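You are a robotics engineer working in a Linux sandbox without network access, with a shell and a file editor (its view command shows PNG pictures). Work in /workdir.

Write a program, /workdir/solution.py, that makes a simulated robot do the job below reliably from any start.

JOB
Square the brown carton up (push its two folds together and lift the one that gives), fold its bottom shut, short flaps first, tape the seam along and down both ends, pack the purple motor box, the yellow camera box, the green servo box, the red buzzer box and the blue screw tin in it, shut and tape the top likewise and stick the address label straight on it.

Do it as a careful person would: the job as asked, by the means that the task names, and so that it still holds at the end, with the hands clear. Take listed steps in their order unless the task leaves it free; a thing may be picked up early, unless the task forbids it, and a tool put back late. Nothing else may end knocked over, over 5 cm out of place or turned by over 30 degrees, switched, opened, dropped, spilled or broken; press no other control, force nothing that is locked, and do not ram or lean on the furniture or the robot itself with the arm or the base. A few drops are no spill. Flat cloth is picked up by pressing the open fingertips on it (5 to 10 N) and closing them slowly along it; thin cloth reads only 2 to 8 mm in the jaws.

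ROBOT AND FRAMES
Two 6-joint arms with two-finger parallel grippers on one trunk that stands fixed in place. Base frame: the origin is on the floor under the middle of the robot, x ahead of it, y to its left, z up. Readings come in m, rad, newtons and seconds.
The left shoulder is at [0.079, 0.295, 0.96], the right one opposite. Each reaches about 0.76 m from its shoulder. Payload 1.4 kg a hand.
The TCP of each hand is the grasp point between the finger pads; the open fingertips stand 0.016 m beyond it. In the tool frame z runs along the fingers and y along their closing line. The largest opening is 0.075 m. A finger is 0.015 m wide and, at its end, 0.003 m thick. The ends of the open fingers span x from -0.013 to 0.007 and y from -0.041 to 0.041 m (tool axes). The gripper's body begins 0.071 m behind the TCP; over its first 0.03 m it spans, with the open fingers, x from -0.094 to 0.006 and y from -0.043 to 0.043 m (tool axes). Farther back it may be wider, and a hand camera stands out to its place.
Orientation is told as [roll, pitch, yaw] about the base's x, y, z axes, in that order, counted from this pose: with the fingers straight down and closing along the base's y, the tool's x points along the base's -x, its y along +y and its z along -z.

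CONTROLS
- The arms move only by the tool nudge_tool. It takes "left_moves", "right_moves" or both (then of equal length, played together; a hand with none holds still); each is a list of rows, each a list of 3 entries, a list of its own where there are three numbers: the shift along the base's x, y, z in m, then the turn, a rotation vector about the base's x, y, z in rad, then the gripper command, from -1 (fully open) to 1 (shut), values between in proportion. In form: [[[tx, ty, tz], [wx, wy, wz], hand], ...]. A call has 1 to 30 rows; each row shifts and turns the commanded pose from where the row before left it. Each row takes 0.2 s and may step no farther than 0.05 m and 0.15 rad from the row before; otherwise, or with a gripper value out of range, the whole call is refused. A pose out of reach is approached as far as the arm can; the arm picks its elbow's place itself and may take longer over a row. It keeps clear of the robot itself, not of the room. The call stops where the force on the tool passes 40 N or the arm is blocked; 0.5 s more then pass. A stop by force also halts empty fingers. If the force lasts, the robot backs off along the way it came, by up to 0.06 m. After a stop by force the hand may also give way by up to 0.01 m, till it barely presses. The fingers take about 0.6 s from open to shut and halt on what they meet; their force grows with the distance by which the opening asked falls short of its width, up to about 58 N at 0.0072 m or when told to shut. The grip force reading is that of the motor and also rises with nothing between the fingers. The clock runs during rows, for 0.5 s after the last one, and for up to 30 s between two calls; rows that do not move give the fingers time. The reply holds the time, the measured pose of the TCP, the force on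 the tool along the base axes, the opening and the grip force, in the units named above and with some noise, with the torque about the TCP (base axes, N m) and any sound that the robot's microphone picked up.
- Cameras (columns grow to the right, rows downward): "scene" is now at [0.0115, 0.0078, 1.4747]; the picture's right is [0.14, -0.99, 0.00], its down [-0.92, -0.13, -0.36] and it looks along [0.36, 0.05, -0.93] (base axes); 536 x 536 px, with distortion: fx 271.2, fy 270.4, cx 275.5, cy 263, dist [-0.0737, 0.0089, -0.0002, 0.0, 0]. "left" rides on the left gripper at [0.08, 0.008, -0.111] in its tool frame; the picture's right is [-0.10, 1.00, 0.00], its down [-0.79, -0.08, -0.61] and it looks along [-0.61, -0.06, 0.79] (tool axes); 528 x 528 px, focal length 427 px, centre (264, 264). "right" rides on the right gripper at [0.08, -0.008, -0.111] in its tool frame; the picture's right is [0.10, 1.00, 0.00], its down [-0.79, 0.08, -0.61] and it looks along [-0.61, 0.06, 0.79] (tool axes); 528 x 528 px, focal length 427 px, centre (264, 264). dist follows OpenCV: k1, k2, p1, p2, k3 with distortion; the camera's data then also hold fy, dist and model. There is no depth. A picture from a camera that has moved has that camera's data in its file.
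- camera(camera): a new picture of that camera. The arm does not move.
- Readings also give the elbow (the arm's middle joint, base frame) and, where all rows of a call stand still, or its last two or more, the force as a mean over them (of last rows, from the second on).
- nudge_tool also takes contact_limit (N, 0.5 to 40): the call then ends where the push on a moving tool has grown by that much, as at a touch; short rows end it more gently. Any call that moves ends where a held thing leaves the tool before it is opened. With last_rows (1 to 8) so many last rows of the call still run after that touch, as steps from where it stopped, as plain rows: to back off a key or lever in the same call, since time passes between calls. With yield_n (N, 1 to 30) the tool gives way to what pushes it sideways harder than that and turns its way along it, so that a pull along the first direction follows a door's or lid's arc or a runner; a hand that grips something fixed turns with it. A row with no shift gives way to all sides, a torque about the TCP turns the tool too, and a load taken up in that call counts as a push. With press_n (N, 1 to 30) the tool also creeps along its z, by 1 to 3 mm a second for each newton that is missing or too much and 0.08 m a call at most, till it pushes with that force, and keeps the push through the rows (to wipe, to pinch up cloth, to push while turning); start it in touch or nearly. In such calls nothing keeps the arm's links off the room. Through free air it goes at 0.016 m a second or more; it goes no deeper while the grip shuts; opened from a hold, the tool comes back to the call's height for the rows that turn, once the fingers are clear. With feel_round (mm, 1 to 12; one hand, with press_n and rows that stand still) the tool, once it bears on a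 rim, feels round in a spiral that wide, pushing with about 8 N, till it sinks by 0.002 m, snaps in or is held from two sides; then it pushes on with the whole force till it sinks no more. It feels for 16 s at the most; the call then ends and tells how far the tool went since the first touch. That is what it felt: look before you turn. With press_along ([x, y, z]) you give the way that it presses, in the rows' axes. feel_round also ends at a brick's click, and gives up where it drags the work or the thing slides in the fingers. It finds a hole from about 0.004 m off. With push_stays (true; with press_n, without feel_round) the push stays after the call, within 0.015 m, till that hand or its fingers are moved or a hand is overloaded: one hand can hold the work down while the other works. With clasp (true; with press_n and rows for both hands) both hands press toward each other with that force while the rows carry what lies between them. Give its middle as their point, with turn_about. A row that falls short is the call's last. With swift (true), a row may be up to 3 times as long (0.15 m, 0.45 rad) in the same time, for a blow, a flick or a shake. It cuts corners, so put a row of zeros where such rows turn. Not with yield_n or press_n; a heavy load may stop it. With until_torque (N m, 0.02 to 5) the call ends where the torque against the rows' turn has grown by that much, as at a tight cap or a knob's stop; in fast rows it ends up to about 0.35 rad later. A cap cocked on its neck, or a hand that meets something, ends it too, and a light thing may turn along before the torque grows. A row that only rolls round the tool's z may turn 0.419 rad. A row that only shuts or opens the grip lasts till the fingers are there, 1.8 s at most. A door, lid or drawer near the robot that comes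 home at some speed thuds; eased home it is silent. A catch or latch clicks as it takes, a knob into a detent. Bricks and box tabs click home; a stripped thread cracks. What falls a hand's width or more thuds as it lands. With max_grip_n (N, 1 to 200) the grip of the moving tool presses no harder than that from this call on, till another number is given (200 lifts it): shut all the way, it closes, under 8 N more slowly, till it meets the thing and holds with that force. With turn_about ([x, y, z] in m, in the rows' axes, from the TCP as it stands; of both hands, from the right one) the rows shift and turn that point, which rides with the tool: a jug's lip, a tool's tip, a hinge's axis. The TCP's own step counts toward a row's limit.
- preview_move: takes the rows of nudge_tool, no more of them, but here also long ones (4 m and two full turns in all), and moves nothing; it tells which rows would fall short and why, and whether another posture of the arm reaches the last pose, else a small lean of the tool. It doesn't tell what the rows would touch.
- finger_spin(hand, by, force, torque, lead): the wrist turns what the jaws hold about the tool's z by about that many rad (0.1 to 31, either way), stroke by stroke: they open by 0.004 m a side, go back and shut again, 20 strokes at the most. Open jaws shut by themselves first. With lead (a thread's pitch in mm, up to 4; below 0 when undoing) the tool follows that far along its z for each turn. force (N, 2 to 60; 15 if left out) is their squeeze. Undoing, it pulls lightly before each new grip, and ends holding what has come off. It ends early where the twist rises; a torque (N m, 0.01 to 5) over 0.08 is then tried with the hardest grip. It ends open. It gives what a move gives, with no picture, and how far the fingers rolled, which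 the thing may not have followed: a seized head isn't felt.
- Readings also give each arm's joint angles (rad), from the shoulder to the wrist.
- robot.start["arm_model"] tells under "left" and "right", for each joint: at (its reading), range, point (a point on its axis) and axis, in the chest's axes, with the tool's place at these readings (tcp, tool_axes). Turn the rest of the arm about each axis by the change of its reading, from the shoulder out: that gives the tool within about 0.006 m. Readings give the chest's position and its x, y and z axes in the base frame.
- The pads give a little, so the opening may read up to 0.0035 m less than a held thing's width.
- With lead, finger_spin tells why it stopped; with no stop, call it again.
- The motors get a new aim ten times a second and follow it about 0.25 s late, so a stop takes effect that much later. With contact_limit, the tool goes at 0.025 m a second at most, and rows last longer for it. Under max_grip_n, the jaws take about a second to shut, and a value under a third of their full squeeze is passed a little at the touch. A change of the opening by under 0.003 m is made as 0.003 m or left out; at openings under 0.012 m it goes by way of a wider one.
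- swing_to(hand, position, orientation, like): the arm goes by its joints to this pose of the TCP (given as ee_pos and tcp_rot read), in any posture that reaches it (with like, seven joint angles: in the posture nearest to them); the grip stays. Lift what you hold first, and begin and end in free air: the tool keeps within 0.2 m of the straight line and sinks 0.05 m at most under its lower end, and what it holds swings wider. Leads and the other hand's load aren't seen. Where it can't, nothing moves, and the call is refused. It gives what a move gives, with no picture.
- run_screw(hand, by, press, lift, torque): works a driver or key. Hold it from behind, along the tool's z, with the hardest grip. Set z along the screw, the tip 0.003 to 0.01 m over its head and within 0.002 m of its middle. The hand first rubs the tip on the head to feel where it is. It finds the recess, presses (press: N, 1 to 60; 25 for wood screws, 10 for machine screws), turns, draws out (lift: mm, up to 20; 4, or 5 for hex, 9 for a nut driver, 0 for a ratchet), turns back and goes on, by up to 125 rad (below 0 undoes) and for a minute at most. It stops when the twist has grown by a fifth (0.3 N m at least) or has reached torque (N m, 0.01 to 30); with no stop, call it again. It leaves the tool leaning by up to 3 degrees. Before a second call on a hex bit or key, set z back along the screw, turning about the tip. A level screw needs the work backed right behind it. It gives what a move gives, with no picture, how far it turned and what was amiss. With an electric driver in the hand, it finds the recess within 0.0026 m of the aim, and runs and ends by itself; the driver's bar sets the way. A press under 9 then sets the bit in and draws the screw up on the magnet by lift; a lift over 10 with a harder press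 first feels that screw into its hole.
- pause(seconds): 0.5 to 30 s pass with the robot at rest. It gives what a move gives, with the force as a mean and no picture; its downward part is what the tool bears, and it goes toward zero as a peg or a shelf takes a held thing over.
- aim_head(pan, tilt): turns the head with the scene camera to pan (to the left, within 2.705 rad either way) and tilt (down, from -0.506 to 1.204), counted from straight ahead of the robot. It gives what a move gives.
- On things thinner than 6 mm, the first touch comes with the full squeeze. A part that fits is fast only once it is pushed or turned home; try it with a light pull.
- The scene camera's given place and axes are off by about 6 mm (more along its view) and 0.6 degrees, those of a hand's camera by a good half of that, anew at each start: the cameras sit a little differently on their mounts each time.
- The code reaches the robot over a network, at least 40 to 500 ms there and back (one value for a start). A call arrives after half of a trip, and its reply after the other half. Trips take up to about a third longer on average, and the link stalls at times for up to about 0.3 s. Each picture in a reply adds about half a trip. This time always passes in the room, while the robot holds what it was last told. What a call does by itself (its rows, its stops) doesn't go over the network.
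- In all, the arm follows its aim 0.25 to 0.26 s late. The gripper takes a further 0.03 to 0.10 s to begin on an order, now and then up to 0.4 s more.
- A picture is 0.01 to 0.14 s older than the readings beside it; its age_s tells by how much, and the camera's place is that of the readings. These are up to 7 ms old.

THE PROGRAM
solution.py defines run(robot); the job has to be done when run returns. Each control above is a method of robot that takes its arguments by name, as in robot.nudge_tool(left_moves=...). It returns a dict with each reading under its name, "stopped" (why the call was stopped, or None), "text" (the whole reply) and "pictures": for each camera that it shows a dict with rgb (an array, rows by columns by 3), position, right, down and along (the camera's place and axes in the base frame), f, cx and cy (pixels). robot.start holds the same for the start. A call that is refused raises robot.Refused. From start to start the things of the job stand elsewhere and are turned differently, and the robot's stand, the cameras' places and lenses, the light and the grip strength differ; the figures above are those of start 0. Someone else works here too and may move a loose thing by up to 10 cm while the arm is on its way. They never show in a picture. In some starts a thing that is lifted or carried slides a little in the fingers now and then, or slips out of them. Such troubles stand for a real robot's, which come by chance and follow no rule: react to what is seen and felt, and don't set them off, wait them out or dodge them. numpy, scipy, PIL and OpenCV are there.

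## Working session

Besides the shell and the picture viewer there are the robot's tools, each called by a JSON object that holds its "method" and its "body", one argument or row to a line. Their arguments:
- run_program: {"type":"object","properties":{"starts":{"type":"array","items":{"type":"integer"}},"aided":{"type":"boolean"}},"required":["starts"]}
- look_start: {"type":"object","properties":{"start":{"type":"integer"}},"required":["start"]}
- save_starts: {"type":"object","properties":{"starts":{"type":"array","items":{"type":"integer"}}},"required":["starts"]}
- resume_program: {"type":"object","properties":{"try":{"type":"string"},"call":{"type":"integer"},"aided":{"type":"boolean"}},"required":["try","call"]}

Start 0 reads:
clock: 0.0
left_ee_pos: [0.3302, 0.2191, 0.9785]
left_tcp_rot: [0.004, -0.009, -0.007]
left_ft_force: [-0.8, 0.6, -0.3]
left_ft_torque: [0.01, -0.03, 0.02]
left_opening: 0.075
left_grasp_force: 0.1
left_joint angles: [0.255, 0.192, 0.0, 1.618, 1.323, 1.576, 0.248]
left_elbow: [0.128, 0.2821, 1.2189]
right_ee_pos: [0.2923, -0.4045, 0.986]
right_tcp_rot: [-0.007, 0.012, -0.01]
right_ft_force: [0.6, 0.4, -0.2]
right_ft_torque: [-0.02, 0.01, 0.04]
right_opening: 0.075
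right_grasp_force: 0.0
right_joint angles: [-0.358, 0.098, 0.0, 1.7, 1.353, 1.581, -0.346]
right_elbow: [0.1032, -0.316, 1.223]
chest position: [-0.0, -0.0001, 0.9602]
chest axes: [[1.0, 0.0, 0.0], [0.0, 1.0, 0.0], [0.0, 0.0, 1.0]]
head pan, tilt: [0.136, 1.201]
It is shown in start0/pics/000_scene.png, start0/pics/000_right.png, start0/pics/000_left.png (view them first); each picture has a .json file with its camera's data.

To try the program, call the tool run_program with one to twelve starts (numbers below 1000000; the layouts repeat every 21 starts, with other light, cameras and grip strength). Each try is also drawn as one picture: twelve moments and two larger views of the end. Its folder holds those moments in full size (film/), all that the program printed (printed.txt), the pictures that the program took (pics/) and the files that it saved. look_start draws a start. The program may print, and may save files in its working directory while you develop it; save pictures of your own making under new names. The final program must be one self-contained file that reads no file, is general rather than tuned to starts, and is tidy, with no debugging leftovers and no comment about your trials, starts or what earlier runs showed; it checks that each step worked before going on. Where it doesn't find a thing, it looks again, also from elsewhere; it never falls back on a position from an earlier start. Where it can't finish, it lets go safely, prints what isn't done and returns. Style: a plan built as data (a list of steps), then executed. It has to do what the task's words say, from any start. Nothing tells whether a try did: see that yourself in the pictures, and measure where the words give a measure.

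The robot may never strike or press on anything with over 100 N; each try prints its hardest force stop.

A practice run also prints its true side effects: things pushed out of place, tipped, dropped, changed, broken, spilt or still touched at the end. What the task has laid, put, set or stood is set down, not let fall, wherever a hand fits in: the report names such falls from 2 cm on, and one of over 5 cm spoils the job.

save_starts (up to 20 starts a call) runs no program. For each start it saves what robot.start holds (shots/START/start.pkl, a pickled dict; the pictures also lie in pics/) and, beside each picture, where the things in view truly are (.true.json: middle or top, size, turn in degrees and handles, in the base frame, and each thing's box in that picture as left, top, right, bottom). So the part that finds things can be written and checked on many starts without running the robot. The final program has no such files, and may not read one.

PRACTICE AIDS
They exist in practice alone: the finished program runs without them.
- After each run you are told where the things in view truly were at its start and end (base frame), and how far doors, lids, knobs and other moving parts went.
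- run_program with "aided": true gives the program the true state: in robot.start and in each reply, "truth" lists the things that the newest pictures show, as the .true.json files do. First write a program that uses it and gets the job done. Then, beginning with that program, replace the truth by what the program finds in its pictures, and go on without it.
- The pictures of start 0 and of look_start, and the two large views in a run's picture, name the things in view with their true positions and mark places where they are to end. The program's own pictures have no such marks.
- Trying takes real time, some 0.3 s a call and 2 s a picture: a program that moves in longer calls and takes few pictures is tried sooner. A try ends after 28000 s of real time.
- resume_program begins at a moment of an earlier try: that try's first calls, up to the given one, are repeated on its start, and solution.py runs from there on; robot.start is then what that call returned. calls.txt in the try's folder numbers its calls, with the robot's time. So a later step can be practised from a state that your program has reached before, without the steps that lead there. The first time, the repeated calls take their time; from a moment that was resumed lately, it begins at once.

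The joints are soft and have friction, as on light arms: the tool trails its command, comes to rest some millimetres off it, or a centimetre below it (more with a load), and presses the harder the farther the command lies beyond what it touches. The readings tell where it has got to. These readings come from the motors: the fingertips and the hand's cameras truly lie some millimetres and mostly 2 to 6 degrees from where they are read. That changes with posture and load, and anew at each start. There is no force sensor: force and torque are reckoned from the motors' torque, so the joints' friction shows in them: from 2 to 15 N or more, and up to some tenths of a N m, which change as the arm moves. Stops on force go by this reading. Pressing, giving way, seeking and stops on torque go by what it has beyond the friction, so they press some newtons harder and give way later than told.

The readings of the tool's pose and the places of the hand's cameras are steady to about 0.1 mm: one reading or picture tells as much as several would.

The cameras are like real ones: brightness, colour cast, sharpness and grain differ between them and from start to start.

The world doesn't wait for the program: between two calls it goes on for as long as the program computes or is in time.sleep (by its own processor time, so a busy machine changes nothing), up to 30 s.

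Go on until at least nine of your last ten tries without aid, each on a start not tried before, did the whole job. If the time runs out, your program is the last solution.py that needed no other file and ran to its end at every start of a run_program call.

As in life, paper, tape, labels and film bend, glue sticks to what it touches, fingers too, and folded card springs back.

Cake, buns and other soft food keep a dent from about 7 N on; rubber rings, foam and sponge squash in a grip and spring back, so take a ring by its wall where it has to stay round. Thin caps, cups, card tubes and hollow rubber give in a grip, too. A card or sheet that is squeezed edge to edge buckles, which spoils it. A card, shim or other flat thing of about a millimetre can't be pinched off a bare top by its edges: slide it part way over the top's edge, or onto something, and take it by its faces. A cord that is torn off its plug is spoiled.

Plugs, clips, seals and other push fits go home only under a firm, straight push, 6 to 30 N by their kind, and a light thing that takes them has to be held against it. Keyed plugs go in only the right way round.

```bash
cd /workdir; ls -laR . | head -50; cat start0/pics/*.json; nproc; free -g; python3 -c "import sys, numpy, scipy, cv2, PIL; print(sys.version, numpy.__version__, scipy.__version__, cv2.__version__, PIL.__version__)"
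```

```text
.:
total 16
drwxr-xr-x  4 agent agent 4096 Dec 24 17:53 .
drwxr-xr-x 22 root  root  4096 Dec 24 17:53 ..
drwxr-xr-x  2 agent agent 4096 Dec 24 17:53 pics
drwxr-xr-x  3 agent agent 4096 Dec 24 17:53 start0

./pics:
total 8
drwxr-xr-x 2 agent agent 4096 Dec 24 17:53 .
drwxr-xr-x 4 agent agent 4096 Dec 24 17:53 ..

./start0:
total 12
drwxr-xr-x 3 agent agent 4096 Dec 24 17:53 .
drwxr-xr-x 4 agent agent 4096 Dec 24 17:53 ..
drwxr-xr-x 2 agent agent 4096 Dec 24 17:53 pics

./start0/pics:
total 1244
drwxr-xr-x 2 agent agent   4096 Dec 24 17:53 .
drwxr-xr-x 3 agent agent   4096 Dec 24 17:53 ..
-rw-r--r-- 1 agent agent    198 Jan  1  1970 000_left.json
-rw-r--r-- 1 agent agent 431303 Jan  1  1970 000_left.png
-rw-r--r-- 1 agent agent    198 Jan  1  1970 000_right.json
-rw-r--r-- 1 agent agent 356151 Jan  1  1970 000_right.png
-rw-r--r-- 1 agent agent    272 Jan  1  1970 000_scene.json
-rw-r--r-- 1 agent agent 462293 Jan  1  1970 000_scene.png
{"position": [0.2488, 0.229, 1.0886], "right": [0.1047, 0.9945, 0.0032], "down": [0.7811, -0.0842, 0.6187], "along": [0.6155, -0.0623, -0.7856], "f": 427.4, "cx": 264.0, "cy": 264.0, "age_s": 0.023}{"position": [0.2142, -0.4109, 1.0983], "right": [-0.0871, 0.9962, -0.0055], "down": [0.7957, 0.0729, 0.6013], "along": [0.5994, 0.048, -0.799], "f": 427.4, "cx": 264.0, "cy": 264.0, "age_s": 0.052}{"position": [0.0115, 0.0078, 1.4747], "right": [0.1354, -0.9908, 0.0], "down": [-0.9235, -0.1262, -0.3624], "along": [0.359, 0.0491, -0.932], "f": 271.2, "cx": 275.5, "cy": 263.0, "fy": 270.4, "dist": [-0.0737, 0.0089, -0.0002, 0.0, 0], "model": "radial", "age_s": 0.033}2
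               total        used        free      shared  buff/cache   available
Mem:               3           0           3           0           0           3
Swap:              0           0           0
3.13.15 (main, Aug  5 2026, 12:25:43) [GCC 15.3.0] 2.3.5 1.16.1 4.12.0 12.3.0
```

View /workdir/start0/pics/000_scene.png

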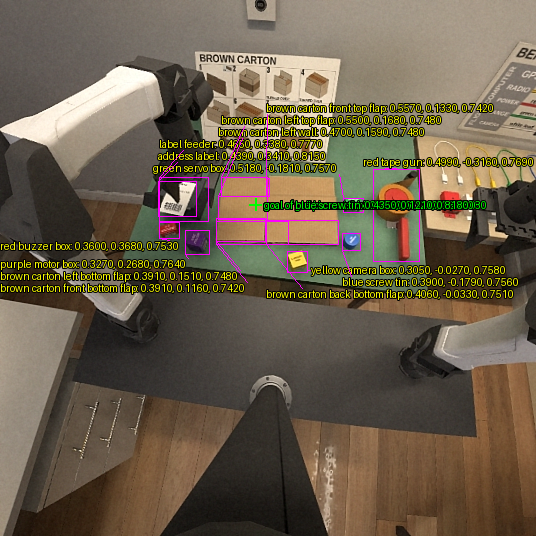

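View /workdir/start0/pics/000_right.png

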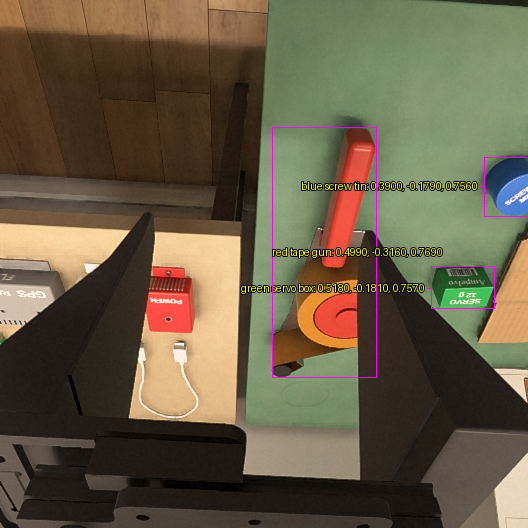

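View /workdir/start0/pics/000_left.png

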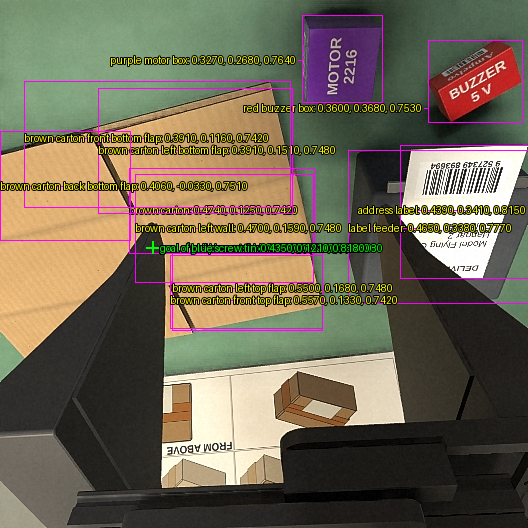

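{"method": "save_starts", "body": {
  "starts": [0,1,2,3,4,5,6,7,8,9,10,11,12,13,14,15,16,17,18,19]
}}

```text
shots/0: start.pkl, pics/000_scene.true.json, pics/000_right.true.json, pics/000_left.true.json
shots/1: start.pkl, pics/000_scene.true.json, pics/000_right.true.json, pics/000_left.true.json
shots/2: start.pkl, pics/000_scene.true.json, pics/000_right.true.json, pics/000_left.true.json
shots/3: start.pkl, pics/000_scene.true.json, pics/000_right.true.json, pics/000_left.true.json
shots/4: start.pkl, pics/000_scene.true.json, pics/000_right.true.json, pics/000_left.true.json
shots/5: start.pkl, pics/000_scene.true.json, pics/000_right.true.json, pics/000_left.true.json
shots/6: start.pkl, pics/000_scene.true.json, pics/000_right.true.json, pics/000_left.true.json
shots/7: start.pkl, pics/000_scene.true.json, pics/000_right.true.json, pics/000_left.true.json
shots/8: start.pkl, pics/000_scene.true.json, pics/000_right.true.json, pics/000_left.true.json
shots/9: start.pkl, pics/000_scene.true.json, pics/000_right.true.json, pics/000_left.true.json
shots/10: start.pkl, pics/000_scene.true.json, pics/000_right.true.json, pics/000_left.true.json
shots/11: start.pkl, pics/000_scene.true.json, pics/000_right.true.json, pics/000_left.true.json
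shots/12: start.pkl, pics/000_scene.true.json, pics/000_right.true.json, pics/000_left.true.json
shots/13: start.pkl, pics/000_scene.true.json, pics/000_right.true.json, pics/000_left.true.json
shots/14: start.pkl, pics/000_scene.true.json, pics/000_right.true.json, pics/000_left.true.json
shots/15: start.pkl, pics/000_scene.true.json, pics/000_right.true.json, pics/000_left.true.json
shots/16: start.pkl, pics/000_scene.true.json, pics/000_right.true.json, pics/000_left.true.json
shots/17: start.pkl, pics/000_scene.true.json, pics/000_right.true.json, pics/000_left.true.json
shots/18: start.pkl, pics/000_scene.true.json, pics/000_right.true.json, pics/000_left.true.json
shots/19: start.pkl, pics/000_scene.true.json, pics/000_right.true.json, pics/000_left.true.json
```

{"method": "save_starts", "body": {
  "starts": [20]
}}

```text
shots/20: start.pkl, pics/000_scene.true.json, pics/000_right.true.json, pics/000_left.true.json
```

```bash
cd /workdir; ls -R shots/0; cat shots/0/pics/000_scene.true.json; echo; python3 -c "
import pickle
d=pickle.load(open('shots/0/start.pkl','rb'))
for k,v in d.items():
    if k=='pictures':
        for c,p in v.items(): print(c,{a:(b if a!='rgb' else b.shape) for a,b in p.items()})
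    else: print(k,':',v)
"
```

```text
shots/0:
pics
start.pkl

shots/0/pics:
000_left.json
000_left.png
000_left.true.json
000_right.json
000_right.png
000_right.true.json
000_scene.json
000_scene.png
000_scene.true.json
{"time_s": 0.0, "things": [{"name": "brown carton", "centre": [0.474, 0.125, 0.742], "size": [0.22, 0.091, 0.004], "yaw": -84.0, "tilt": 0, "foot_top_z": [0.74, 0.743]}, {"name": "purple motor box", "centre": [0.327, 0.268, 0.764], "size": [0.045, 0.045, 0.048], "yaw": 173.0, "tilt": 0, "foot_top_z": [0.74, 0.788], "box": [185, 230, 209, 254]}, {"name": "brown carton inside", "top": [0.435, 0.121, 0.818], "size": [0.208, 0.138], "yaw": -84.0}, {"name": "yellow camera box", "centre": [0.305, -0.027, 0.758], "size": [0.042, 0.042, 0.036], "yaw": -64.0, "tilt": 0, "foot_top_z": [0.74, 0.776], "box": [287, 251, 307, 272]}, {"name": "green servo box", "centre": [0.518, -0.181, 0.757], "size": [0.05, 0.03, 0.034], "yaw": -82.0, "tilt": 0, "foot_top_z": [0.74, 0.774], "box": [343, 198, 363, 212]}, {"name": "red buzzer box", "centre": [0.36, 0.368, 0.753], "size": [0.052, 0.028, 0.026], "yaw": 116.0, "tilt": 0, "foot_top_z": [0.74, 0.766], "box": [159, 222, 179, 238]}, {"name": "blue screw tin", "centre": [0.39, -0.179, 0.756], "size": [0.044, 0.044, 0.032], "yaw": 145.0, "tilt": 0, "foot_top_z": [0.74, 0.772], "box": [342, 233, 360, 250]}, {"name": "address label", "centre": [0.439, 0.341, 0.815], "size": [0.076, 0.114, 0.0], "yaw": -95.0, "tilt": 0, "foot_top_z": [0.814, 0.816], "box": [158, 181, 196, 216]}, {"name": "brown carton left bottom flap", "centre": [0.391, 0.151, 0.748], "handles": [[0.364, 0.125, 0.749]], "moves": "turns", "axis": [0.1, -0.99, 0.03], "pivot": [0.429, 0.155, 0.748], "now": 0.0, "shut_open": [90.0, 0.0], "box": [216, 218, 265, 241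]}, {"name": "brown carton front bottom flap", "centre": [0.391, 0.116, 0.742], "handles": [[0.357, 0.149, 0.742]], "moves": "turns", "axis": [-0.1, 0.99, 0.0], "pivot": [0.429, 0.12, 0.742], "now": 0.0, "shut_open": [90.0, 0.0], "box": [216, 221, 288, 244]}, {"name": "label feeder", "centre": [0.465, 0.338, 0.777], "size": [0.12, 0.118, 0.075], "yaw": -95.0, "tilt": 0, "foot_top_z": [0.74, 0.815], "box": [159, 177, 208, 221]}, {"name": "brown carton left wall", "centre": [0.47, 0.159, 0.748], "moves": "turns", "axis": [-0.99, -0.1, 0.0], "pivot": [0.478, 0.085, 0.749], "now": 2.0, "shut_open": [90.0, 0.0], "box": [218, 196, 267, 219]}, {"name": "brown carton left top flap", "centre": [0.55, 0.168, 0.748], "handles": [[0.58, 0.17, 0.748]], "moves": "turns", "axis": [-0.1, 0.99, -0.03], "pivot": [0.512, 0.164, 0.748], "now": 0.0, "shut_open": [90.0, 0.0], "box": [221, 177, 267, 196]}, {"name": "red tape gun", "centre": [0.499, -0.316, 0.769], "size": [0.307, 0.125, 0.058], "yaw": -1.0, "tilt": 0, "foot_top_z": [0.74, 0.798], "handles": [[0.405, -0.331, 0.769]], "box": [373, 169, 419, 261]}, {"name": "brown carton front top flap", "centre": [0.557, 0.133, 0.742], "handles": [[0.587, 0.136, 0.742]], "moves": "turns", "axis": [0.1, -0.99, 0.0], "pivot": [0.519, 0.129, 0.742], "now": 0.0, "shut_open": [90.0, 0.0], "box": [266, 178, 269, 196]}, {"name": "brown carton back bottom flap", "centre": [0.406, -0.033, 0.751], "handles": [[0.38, -0.071, 0.751]], "moves": "turns", "axis": [0.1, -0.99, 0.0], "pivot": [0.444, -0.029, 0.751], "now": 0.0, "shut_open": [90.0, 0.0], "box": [266, 220, 338, 244]}]}
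stopped : None
text : clock: 0.0
left_ee_pos: [0.3302, 0.2191, 0.9785]
left_tcp_rot: [0.004, -0.009, -0.007]
left_ft_force: [-0.8, 0.6, -0.3]
left_ft_torque: [0.01, -0.03, 0.02]
left_opening: 0.075
left_grasp_force: 0.1
left_joint angles: [0.255, 0.192, 0.0, 1.618, 1.323, 1.576, 0.248]
left_elbow: [0.128, 0.2821, 1.2189]
right_ee_pos: [0.2923, -0.4045, 0.986]
right_tcp_rot: [-0.007, 0.012, -0.01]
right_ft_force: [0.6, 0.4, -0.2]
right_ft_torque: [-0.02, 0.01, 0.04]
right_opening: 0.075
right_grasp_force: 0.0
right_joint angles: [-0.358, 0.098, 0.0, 1.7, 1.353, 1.581, -0.346]
right_elbow: [0.1032, -0.316, 1.223]
chest position: [-0.0, -0.0001, 0.9602]
chest axes: [[1.0, 0.0, 0.0], [0.0, 1.0, 0.0], [0.0, 0.0, 1.0]]
head pan, tilt: [0.136, 1.201]
clock : 0.0
left_ee_pos : [0.3302, 0.2191, 0.9785]
left_tcp_rot : [0.004, -0.009, -0.007]
left_ft_force : [-0.8, 0.6, -0.3]
left_ft_torque : [0.01, -0.03, 0.02]
left_opening : 0.075
left_grasp_force : 0.1
left_joint angles : [0.255, 0.192, 0.0, 1.618, 1.323, 1.576, 0.248]
left_elbow : [0.128, 0.2821, 1.2189]
right_ee_pos : [0.2923, -0.4045, 0.986]
right_tcp_rot : [-0.007, 0.012, -0.01]
right_ft_force : [0.6, 0.4, -0.2]
right_ft_torque : [-0.02, 0.01, 0.04]
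right_opening : 0.075
right_grasp_force : 0.0
right_joint angles : [-0.358, 0.098, 0.0, 1.7, 1.353, 1.581, -0.346]
right_elbow : [0.1032, -0.316, 1.223]
chest position : [-0.0, -0.0001, 0.9602]
chest axes : [[1.0, 0.0, 0.0], [0.0, 1.0, 0.0], [0.0, 0.0, 1.0]]
head pan, tilt : [0.136, 1.201]
scene {'position': array([0.0115, 0.0078, 1.4747]), 'right': array([ 0.1354, -0.9908,  0.    ]), 'down': array([-0.9235, -0.1262, -0.3624]), 'along': array([ 0.359 ,  0.0491, -0.932 ]), 'f': 271.2, 'cx': 275.5, 'cy': 263.0, 'fy': 270.4, 'dist': array([-0.0737,  0.0089, -0.0002,  0.    ,  0.    ]), 'model': 'radial', 'age_s': 0.033, 'rgb': (536, 536, 3)}
right {'position': array([ 0.2142, -0.4109,  1.0983]), 'right': array([-0.0871,  0.9962, -0.0055]), 'down': array([0.7957, 0.0729, 0.6013]), 'along': array([ 0.5994,  0.048 , -0.799 ]), 'f': 427.4, 'cx': 264.0, 'cy': 264.0, 'age_s': 0.052, 'rgb': (528, 528, 3)}
left {'position': array([0.2488, 0.229 , 1.0886]), 'right': array([0.1047, 0.9945, 0.0032]), 'down': array([ 0.7811, -0.0842,  0.6187]), 'along': array([ 0.6155, -0.0623, -0.7856]), 'f': 427.4, 'cx': 264.0, 'cy': 264.0, 'age_s': 0.023, 'rgb': (528, 528, 3)}
arm_model : {'left': {'at': [0.25482, 0.19251, 0.0, 1.61879, 1.32279, 1.57551, 0.24696], 'range': [[-2.58309, 3.01942], [-1.53589, 2.05949], [0.0, 0.0], [0.03491, 3.05433], [-1.53589, 1.53589], [0.03491, 3.10669], [-2.05949, 2.05949]], 'point': [[0.06, 0.3, -0.0409], [0.0793, 0.2949, 0.0], [0.0793, 0.2949, 0.0], [0.1282, 0.2822, 0.2591], [0.3723, 0.2186, 0.259], [0.4111, 0.2085, 0.1853], [0.3732, 0.2186, 0.1497]], 'axis': [[0.0, 0.0, -1.0], [0.2521, 0.9677, 0.0], [0.0, 0.0, 0.0], [0.2521, 0.9677, 0.0], [0.2521, 0.9677, 0.0], [0.9677, -0.2521, 0.0076], [-0.0085, -0.0026, 1.0]], 'slides': [False, False, False, False, False, False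, False], 'tcp': [0.3303, 0.2193, 0.0184], 'tool_axes': [[-0.9999, 0.0078, -0.0085], [0.0078, 1.0, 0.0026], [0.0085, 0.0026, -1.0]]}, 'right': {'at': [-0.35709, 0.09826, 0.0, 1.7003, 1.35298, 1.58109, -0.3461], 'range': [[-2.58309, 3.01942], [-1.53589, 2.05949], [0.0, 0.0], [0.03491, 3.05433], [-1.53589, 1.53589], [0.03491, 3.10669], [-2.05949, 2.05949]], 'point': [[0.06, -0.3, -0.0409], [0.0787, -0.307, 0.0], [0.0787, -0.307, 0.0], [0.103, -0.316, 0.2627], [0.3393, -0.4042, 0.2658], [0.3756, -0.4178, 0.1914], [0.3382, -0.4042, 0.1565]], 'axis': [[0.0, 0.0, 1.0], [0.3496, 0.9369, 0.0], [0.0, 0.0, 0.0], [0.3496, 0.9369, 0.0], [0.3496, 0.9369, 0.0], [-0.9369, 0.3495, 0.0099], [-0.0129, -0.0062, -0.9999]], 'slides': [False, False, False, False, False, False, False], 'tcp': [0.2925, -0.4045, 0.0261], 'tool_axes': [[-0.9999, 0.0109, 0.0129], [0.0109, 0.9999, -0.0064], [-0.0129, -0.0062, -0.9999]]}}
```

```bash
cd /workdir; mkdir -p v; python3 -c "
from PIL import Image
im=Image.open('shots/0/pics/000_scene.png').crop((120,30,440,300)).resize((1280,1080),Image.LANCZOS); im.save('v/a.png')
W=Image.new('RGB',(4*400,3*330))
for i in range(12):
    W.paste(Image.open(f'shots/{i}/pics/000_scene.png').crop((70,10,470,340)),((i%4)*400,(i//4)*330))
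W.save('v/b.png')
W=Image.new('RGB',(3*400,3*330))
for i in range(9):
    W.paste(Image.open(f'shots/{i+12}/pics/000_scene.png').crop((70,10,470,340)),((i%3)*400,(i//3)*330))
W.save('v/c.png')
"
python3 - <<'E'
import json
for i in range(21):
    d=json.load(open(f'/workdir/shots/{i}/pics/000_scene.true.json'))
    print('---',i)
    for t in d['things']:
        if 'flap' in t['name'] or 'wall' in t['name']: continue
        print('  ',t['name'],t.get('centre',t.get('top')),t['size'],t['yaw'],t.get('handles',''))
E
```

```text
--- 0
   brown carton [0.474, 0.125, 0.742] [0.22, 0.091, 0.004] -84.0 
   purple motor box [0.327, 0.268, 0.764] [0.045, 0.045, 0.048] 173.0 
   brown carton inside [0.435, 0.121, 0.818] [0.208, 0.138] -84.0 
   yellow camera box [0.305, -0.027, 0.758] [0.042, 0.042, 0.036] -64.0 
   green servo box [0.518, -0.181, 0.757] [0.05, 0.03, 0.034] -82.0 
   red buzzer box [0.36, 0.368, 0.753] [0.052, 0.028, 0.026] 116.0 
   blue screw tin [0.39, -0.179, 0.756] [0.044, 0.044, 0.032] 145.0 
   address label [0.439, 0.341, 0.815] [0.076, 0.114, 0.0] -95.0 
   label feeder [0.465, 0.338, 0.777] [0.12, 0.118, 0.075] -95.0 
   red tape gun [0.499, -0.316, 0.769] [0.307, 0.125, 0.058] -1.0 [[0.405, -0.331, 0.769]]
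--- 1
   brown carton [0.515, 0.135, 0.742] [0.22, 0.091, 0.004] -90.0 
   purple motor box [0.43, 0.392, 0.764] [0.045, 0.045, 0.048] 102.0 
   brown carton inside [0.475, 0.135, 0.818] [0.208, 0.138] -90.0 
   yellow camera box [0.485, -0.185, 0.758] [0.042, 0.042, 0.036] -88.0 
   green servo box [0.415, -0.188, 0.757] [0.05, 0.03, 0.034] -86.0 
   red buzzer box [0.46, 0.448, 0.753] [0.052, 0.028, 0.026] 3.0 
   blue screw tin [0.606, -0.158, 0.756] [0.044, 0.044, 0.032] -83.0 
   address label [0.545, 0.345, 0.815] [0.076, 0.114, 0.0] -90.0 
   red tape gun [0.564, -0.301, 0.769] [0.307, 0.125, 0.058] 2.0 [[0.471, -0.322, 0.769]]
   label feeder [0.571, 0.345, 0.777] [0.12, 0.118, 0.075] -90.0 
--- 2
   purple motor box [0.436, 0.332, 0.764] [0.045, 0.045, 0.048] 169.0 
   brown carton inside [0.453, 0.143, 0.818] [0.208, 0.138] -99.0 
   yellow camera box [0.454, -0.148, 0.758] [0.042, 0.042, 0.036] -100.0 
   green servo box [0.39, -0.246, 0.757] [0.05, 0.03, 0.034] 171.0 
   red buzzer box [0.422, 0.42, 0.753] [0.052, 0.028, 0.026] -129.0 
   blue screw tin [0.523, -0.183, 0.756] [0.044, 0.044, 0.032] -99.0 
   address label [0.543, 0.365, 0.815] [0.076, 0.114, 0.0] -119.0 
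   label feeder [0.566, 0.353, 0.777] [0.12, 0.118, 0.075] -119.0 
--- 3
   purple motor box [0.49, 0.267, 0.764] [0.045, 0.045, 0.048] -114.0 
   brown carton inside [0.507, 0.092, 0.818] [0.208, 0.138] -104.0 
   yellow camera box [0.497, -0.228, 0.758] [0.042, 0.042, 0.036] 149.0 
   green servo box [0.407, -0.197, 0.757] [0.05, 0.03, 0.034] -119.0 
   red buzzer box [0.499, 0.398, 0.753] [0.052, 0.028, 0.026] 1.0 
   address label [0.636, 0.291, 0.815] [0.076, 0.114, 0.0] -73.0 
   blue parts dish [0.04, 0.82, 0.76] [0.092, 0.088, 0.02] 0.0 
   red tape gun [0.581, -0.348, 0.769] [0.307, 0.125, 0.058] -5.0 [[0.486, -0.356, 0.769]]
--- 4
   brown carton [0.453, 0.122, 0.742] [0.22, 0.091, 0.004] -90.0 
   purple motor box [0.457, 0.342, 0.764] [0.045, 0.045, 0.048] 11.0 
   brown carton inside [0.414, 0.122, 0.818] [0.208, 0.138] -90.0 
   yellow camera box [0.638, -0.199, 0.758] [0.042, 0.042, 0.036] -35.0 
   green servo box [0.503, -0.2, 0.757] [0.05, 0.03, 0.034] -158.0 
   red buzzer box [0.374, 0.324, 0.753] [0.052, 0.028, 0.026] 97.0 
   blue screw tin [0.631, -0.108, 0.756] [0.044, 0.044, 0.032] -2.0 
   address label [0.608, 0.371, 0.815] [0.076, 0.114, 0.0] -114.0 
   red tape gun [0.534, -0.318, 0.769] [0.307, 0.125, 0.058] 3.0 [[0.441, -0.339, 0.769]]
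--- 5
   purple motor box [0.435, 0.322, 0.764] [0.045, 0.045, 0.048] 174.0 
   brown carton inside [0.469, 0.14, 0.818] [0.208, 0.138] -73.0 
   yellow camera box [0.499, -0.205, 0.758] [0.042, 0.042, 0.036] -109.0 
   green servo box [0.414, -0.146, 0.757] [0.05, 0.03, 0.034] -101.0 
   red buzzer box [0.521, 0.447, 0.753] [0.052, 0.028, 0.026] -84.0 
   blue screw tin [0.598, -0.147, 0.756] [0.044, 0.044, 0.032] -107.0 
   address label [0.609, 0.369, 0.815] [0.076, 0.114, 0.0] -79.0 
   red tape gun [0.565, -0.312, 0.769] [0.307, 0.125, 0.058] -1.0 [[0.471, -0.328, 0.769]]
--- 6
   brown carton [0.529, 0.112, 0.742] [0.22, 0.091, 0.004] -105.0 
   purple motor box [0.372, 0.34, 0.764] [0.045, 0.045, 0.048] 4.0 
   brown carton inside [0.491, 0.122, 0.818] [0.208, 0.138] -105.0 
   yellow camera box [0.369, -0.192, 0.758] [0.042, 0.042, 0.036] -81.0 
   green servo box [0.607, -0.193, 0.757] [0.05, 0.03, 0.034] -42.0 
   red buzzer box [0.363, 0.436, 0.753] [0.052, 0.028, 0.026] 180.0 
   blue screw tin [0.508, -0.188, 0.756] [0.044, 0.044, 0.032] -65.0 
   address label [0.471, 0.349, 0.815] [0.076, 0.114, 0.0] -79.0 
   label feeder [0.496, 0.354, 0.777] [0.12, 0.118, 0.075] -79.0 
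--- 7
   purple motor box [0.495, 0.318, 0.764] [0.045, 0.045, 0.048] -114.0 
   brown carton inside [0.515, 0.149, 0.818] [0.208, 0.138] -107.0 
   yellow camera box [0.535, -0.198, 0.758] [0.042, 0.042, 0.036] 83.0 
   green servo box [0.419, -0.129, 0.757] [0.05, 0.03, 0.034] -23.0 
   red buzzer box [0.475, 0.447, 0.753] [0.052, 0.028, 0.026] 17.0 
   blue screw tin [0.673, -0.146, 0.756] [0.044, 0.044, 0.032] -75.0 
   address label [0.593, 0.375, 0.815] [0.076, 0.114, 0.0] -99.0 
   red tape gun [0.58, -0.314, 0.769] [0.307, 0.125, 0.058] 2.0 [[0.487, -0.335, 0.769]]
--- 8
   brown carton [0.465, 0.035, 0.742] [0.22, 0.091, 0.004] -90.0 
   purple motor box [0.463, 0.357, 0.764] [0.045, 0.045, 0.048] -120.0 
   brown carton inside [0.425, 0.035, 0.818] [0.208, 0.138] -90.0 
   yellow camera box [0.45, -0.274, 0.758] [0.042, 0.042, 0.036] -167.0 
   green servo box [0.322, -0.367, 0.757] [0.05, 0.03, 0.034] 95.0 
   red buzzer box [0.347, 0.336, 0.753] [0.052, 0.028, 0.026] 57.0 
   blue screw tin [0.562, -0.26, 0.756] [0.044, 0.044, 0.032] 14.0 
   address label [0.495, 0.245, 0.815] [0.076, 0.114, 0.0] -90.0 
   label feeder [0.521, 0.245, 0.777] [0.12, 0.118, 0.075] -90.0 
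   red tape gun [0.514, -0.401, 0.769] [0.307, 0.125, 0.058] 2.0 [[0.421, -0.422, 0.769]]
--- 9
   brown carton [0.435, 0.204, 0.742] [0.22, 0.091, 0.004] -66.0 
   purple motor box [0.419, 0.386, 0.764] [0.045, 0.045, 0.048] -52.0 
   brown carton inside [0.399, 0.188, 0.818] [0.208, 0.138] -66.0 
   yellow camera box [0.61, -0.128, 0.758] [0.042, 0.042, 0.036] 23.0 
   green servo box [0.35, -0.064, 0.757] [0.05, 0.03, 0.034] 24.0 
   red buzzer box [0.353, 0.484, 0.753] [0.052, 0.028, 0.026] 173.0 
   blue screw tin [0.511, -0.141, 0.756] [0.044, 0.044, 0.032] -111.0 
   address label [0.546, 0.415, 0.815] [0.076, 0.114, 0.0] -75.0 
   red tape gun [0.546, -0.264, 0.769] [0.307, 0.125, 0.058] 3.0 [[0.454, -0.287, 0.769]]
--- 10
   brown carton [0.497, 0.051, 0.742] [0.22, 0.091, 0.004] -87.0 
   purple motor box [0.367, 0.221, 0.764] [0.045, 0.045, 0.048] -31.0 
   brown carton inside [0.457, 0.049, 0.818] [0.208, 0.138] -87.0 
   yellow camera box [0.463, -0.271, 0.758] [0.042, 0.042, 0.036] 50.0 
   green servo box [0.341, -0.229, 0.757] [0.05, 0.03, 0.034] -28.0 
   red buzzer box [0.385, 0.333, 0.753] [0.052, 0.028, 0.026] 98.0 
   blue screw tin [0.574, -0.303, 0.756] [0.044, 0.044, 0.032] 79.0 
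   address label [0.519, 0.254, 0.815] [0.076, 0.114, 0.0] -69.0 
   label feeder [0.543, 0.263, 0.777] [0.12, 0.118, 0.075] -69.0 
--- 11
   brown carton [0.464, 0.065, 0.742] [0.22, 0.091, 0.004] -65.0 
   purple motor box [0.383, 0.351, 0.764] [0.045, 0.045, 0.048] 180.0 
   brown carton inside [0.428, 0.049, 0.818] [0.208, 0.138] -65.0 
   yellow camera box [0.503, -0.279, 0.758] [0.042, 0.042, 0.036] -7.0 
   green servo box [0.447, -0.27, 0.757] [0.05, 0.03, 0.034] 87.0 
   red buzzer box [0.544, 0.289, 0.753] [0.052, 0.028, 0.026] -61.0 
   blue screw tin [0.701, -0.176, 0.756] [0.044, 0.044, 0.032] -2.0 
   address label [0.652, 0.253, 0.815] [0.076, 0.114, 0.0] -111.0 
--- 12
   purple motor box [0.356, 0.278, 0.764] [0.045, 0.045, 0.048] -124.0 
   brown carton inside [0.487, 0.09, 0.818] [0.208, 0.138] -106.0 
   yellow camera box [0.52, -0.235, 0.758] [0.042, 0.042, 0.036] 94.0 
   green servo box [0.432, -0.234, 0.757] [0.05, 0.03, 0.034] -44.0 
   red buzzer box [0.446, 0.289, 0.753] [0.052, 0.028, 0.026] 76.0 
   blue screw tin [0.642, -0.186, 0.756] [0.044, 0.044, 0.032] -22.0 
   address label [0.551, 0.281, 0.815] [0.076, 0.114, 0.0] -85.0 
   red tape gun [0.525, -0.348, 0.769] [0.307, 0.125, 0.058] 3.0 [[0.432, -0.37, 0.769]]
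--- 13
   brown carton [0.447, 0.064, 0.742] [0.22, 0.091, 0.004] -1.0 
   purple motor box [0.41, 0.235, 0.764] [0.045, 0.045, 0.048] -100.0 
   brown carton inside [0.446, 0.024, 0.818] [0.208, 0.138] -1.0 
   yellow camera box [0.556, -0.156, 0.758] [0.042, 0.042, 0.036] -144.0 
   green servo box [0.37, -0.131, 0.757] [0.05, 0.03, 0.034] 28.0 
   red buzzer box [0.351, 0.365, 0.753] [0.052, 0.028, 0.026] 135.0 
   blue screw tin [0.474, -0.138, 0.756] [0.044, 0.044, 0.032] 6.0 
   address label [0.512, 0.328, 0.815] [0.076, 0.114, 0.0] -98.0 
   label feeder [0.538, 0.325, 0.777] [0.12, 0.118, 0.075] -98.0 
   red tape gun [0.517, -0.306, 0.769] [0.307, 0.125, 0.058] 1.0 [[0.424, -0.325, 0.769]]
--- 14
   brown carton [0.522, 0.197, 0.742] [0.22, 0.091, 0.004] -89.0 
   purple motor box [0.363, 0.324, 0.764] [0.045, 0.045, 0.048] 102.0 
   brown carton inside [0.483, 0.196, 0.818] [0.208, 0.138] -89.0 
   yellow camera box [0.425, -0.132, 0.758] [0.042, 0.042, 0.036] -61.0 
   green servo box [0.352, -0.12, 0.757] [0.05, 0.03, 0.034] -99.0 
   red buzzer box [0.39, 0.408, 0.753] [0.052, 0.028, 0.026] 59.0 
   blue screw tin [0.587, -0.126, 0.756] [0.044, 0.044, 0.032] 89.0 
   address label [0.509, 0.421, 0.815] [0.076, 0.114, 0.0] -120.0 
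   label feeder [0.532, 0.408, 0.777] [0.12, 0.118, 0.075] -120.0 
   red tape gun [0.485, -0.253, 0.769] [0.307, 0.125, 0.058] 0.0 [[0.391, -0.271, 0.769]]
--- 15
   brown carton [0.462, 0.116, 0.742] [0.22, 0.091, 0.004] -99.0 
   purple motor box [0.362, 0.415, 0.764] [0.045, 0.045, 0.048] -114.0 
   brown carton inside [0.423, 0.122, 0.818] [0.208, 0.138] -99.0 
   yellow camera box [0.45, -0.195, 0.758] [0.042, 0.042, 0.036] -102.0 
   green servo box [0.354, -0.178, 0.757] [0.05, 0.03, 0.034] -127.0 
   red buzzer box [0.383, 0.304, 0.753] [0.052, 0.028, 0.026] -80.0 
   blue screw tin [0.655, -0.151, 0.756] [0.044, 0.044, 0.032] 81.0 
   address label [0.501, 0.329, 0.815] [0.076, 0.114, 0.0] -80.0 
   label feeder [0.527, 0.333, 0.777] [0.12, 0.118, 0.075] -80.0 
--- 16
   brown carton [0.487, 0.057, 0.742] [0.22, 0.091, 0.004] -88.0 
   purple motor box [0.42, 0.286, 0.764] [0.045, 0.045, 0.048] 125.0 
   brown carton inside [0.447, 0.056, 0.818] [0.208, 0.138] -88.0 
   yellow camera box [0.451, -0.23, 0.758] [0.042, 0.042, 0.036] -90.0 
   green servo box [0.368, -0.249, 0.757] [0.05, 0.03, 0.034] -179.0 
   red buzzer box [0.37, 0.361, 0.753] [0.052, 0.028, 0.026] 6.0 
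   blue screw tin [0.546, -0.227, 0.756] [0.044, 0.044, 0.032] -80.0 
   address label [0.523, 0.32, 0.815] [0.076, 0.114, 0.0] -66.0 
--- 17
   purple motor box [0.424, 0.27, 0.764] [0.045, 0.045, 0.048] -73.0 
   brown carton inside [0.453, 0.072, 0.818] [0.208, 0.138] -84.0 
   yellow camera box [0.499, -0.22, 0.758] [0.042, 0.042, 0.036] -118.0 
   green servo box [0.396, -0.252, 0.757] [0.05, 0.03, 0.034] 71.0 
   red buzzer box [0.451, 0.372, 0.753] [0.052, 0.028, 0.026] 23.0 
   address label [0.591, 0.31, 0.815] [0.076, 0.114, 0.0] -74.0 
   blue parts dish [0.04, 0.82, 0.76] [0.092, 0.088, 0.02] 0.0 
   label feeder [0.616, 0.317, 0.777] [0.12, 0.118, 0.075] -74.0 
--- 18
   purple motor box [0.484, 0.407, 0.764] [0.045, 0.045, 0.048] -78.0 
   brown carton inside [0.425, 0.085, 0.818] [0.208, 0.138] -90.0 
   yellow camera box [0.574, -0.229, 0.758] [0.042, 0.042, 0.036] -76.0 
   green servo box [0.344, -0.229, 0.757] [0.05, 0.03, 0.034] -44.0 
   red buzzer box [0.369, 0.298, 0.753] [0.052, 0.028, 0.026] 71.0 
   blue screw tin [0.424, -0.221, 0.756] [0.044, 0.044, 0.032] -152.0 
   address label [0.495, 0.295, 0.815] [0.076, 0.114, 0.0] -90.0 
   red tape gun [0.514, -0.351, 0.769] [0.307, 0.125, 0.058] 2.0 [[0.421, -0.372, 0.769]]
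--- 19
   brown carton [0.389, 0.019, 0.742] [0.22, 0.091, 0.004] -81.0 
   purple motor box [0.317, 0.35, 0.764] [0.045, 0.045, 0.048] -88.0 
   brown carton inside [0.349, 0.013, 0.818] [0.208, 0.138] -81.0 
   yellow camera box [0.477, -0.281, 0.758] [0.042, 0.042, 0.036] -85.0 
   green servo box [0.308, -0.28, 0.757] [0.05, 0.03, 0.034] -6.0 
   red buzzer box [0.316, 0.216, 0.753] [0.052, 0.028, 0.026] -114.0 
   blue screw tin [0.567, -0.262, 0.756] [0.044, 0.044, 0.032] 94.0 
   address label [0.474, 0.231, 0.815] [0.076, 0.114, 0.0] -87.0 
   label feeder [0.5, 0.232, 0.777] [0.12, 0.118, 0.075] -87.0 
--- 20
   brown carton [0.515, 0.085, 0.742] [0.22, 0.091, 0.004] -90.0 
   purple motor box [0.394, 0.264, 0.764] [0.045, 0.045, 0.048] -142.0 
   brown carton inside [0.475, 0.085, 0.818] [0.208, 0.138] -90.0 
   yellow camera box [0.485, -0.235, 0.758] [0.042, 0.042, 0.036] -88.0 
   green servo box [0.425, -0.216, 0.757] [0.05, 0.03, 0.034] 98.0 
   red buzzer box [0.457, 0.334, 0.753] [0.052, 0.028, 0.026] -2.0 
   blue screw tin [0.562, -0.211, 0.756] [0.044, 0.044, 0.032] -54.0 
   address label [0.545, 0.295, 0.815] [0.076, 0.114, 0.0] -90.0 
   red tape gun [0.564, -0.351, 0.769] [0.307, 0.125, 0.058] 2.0 [[0.471, -0.372, 0.769]]
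   label feeder [0.571, 0.295, 0.777] [0.12, 0.118, 0.075] -90.0 
```

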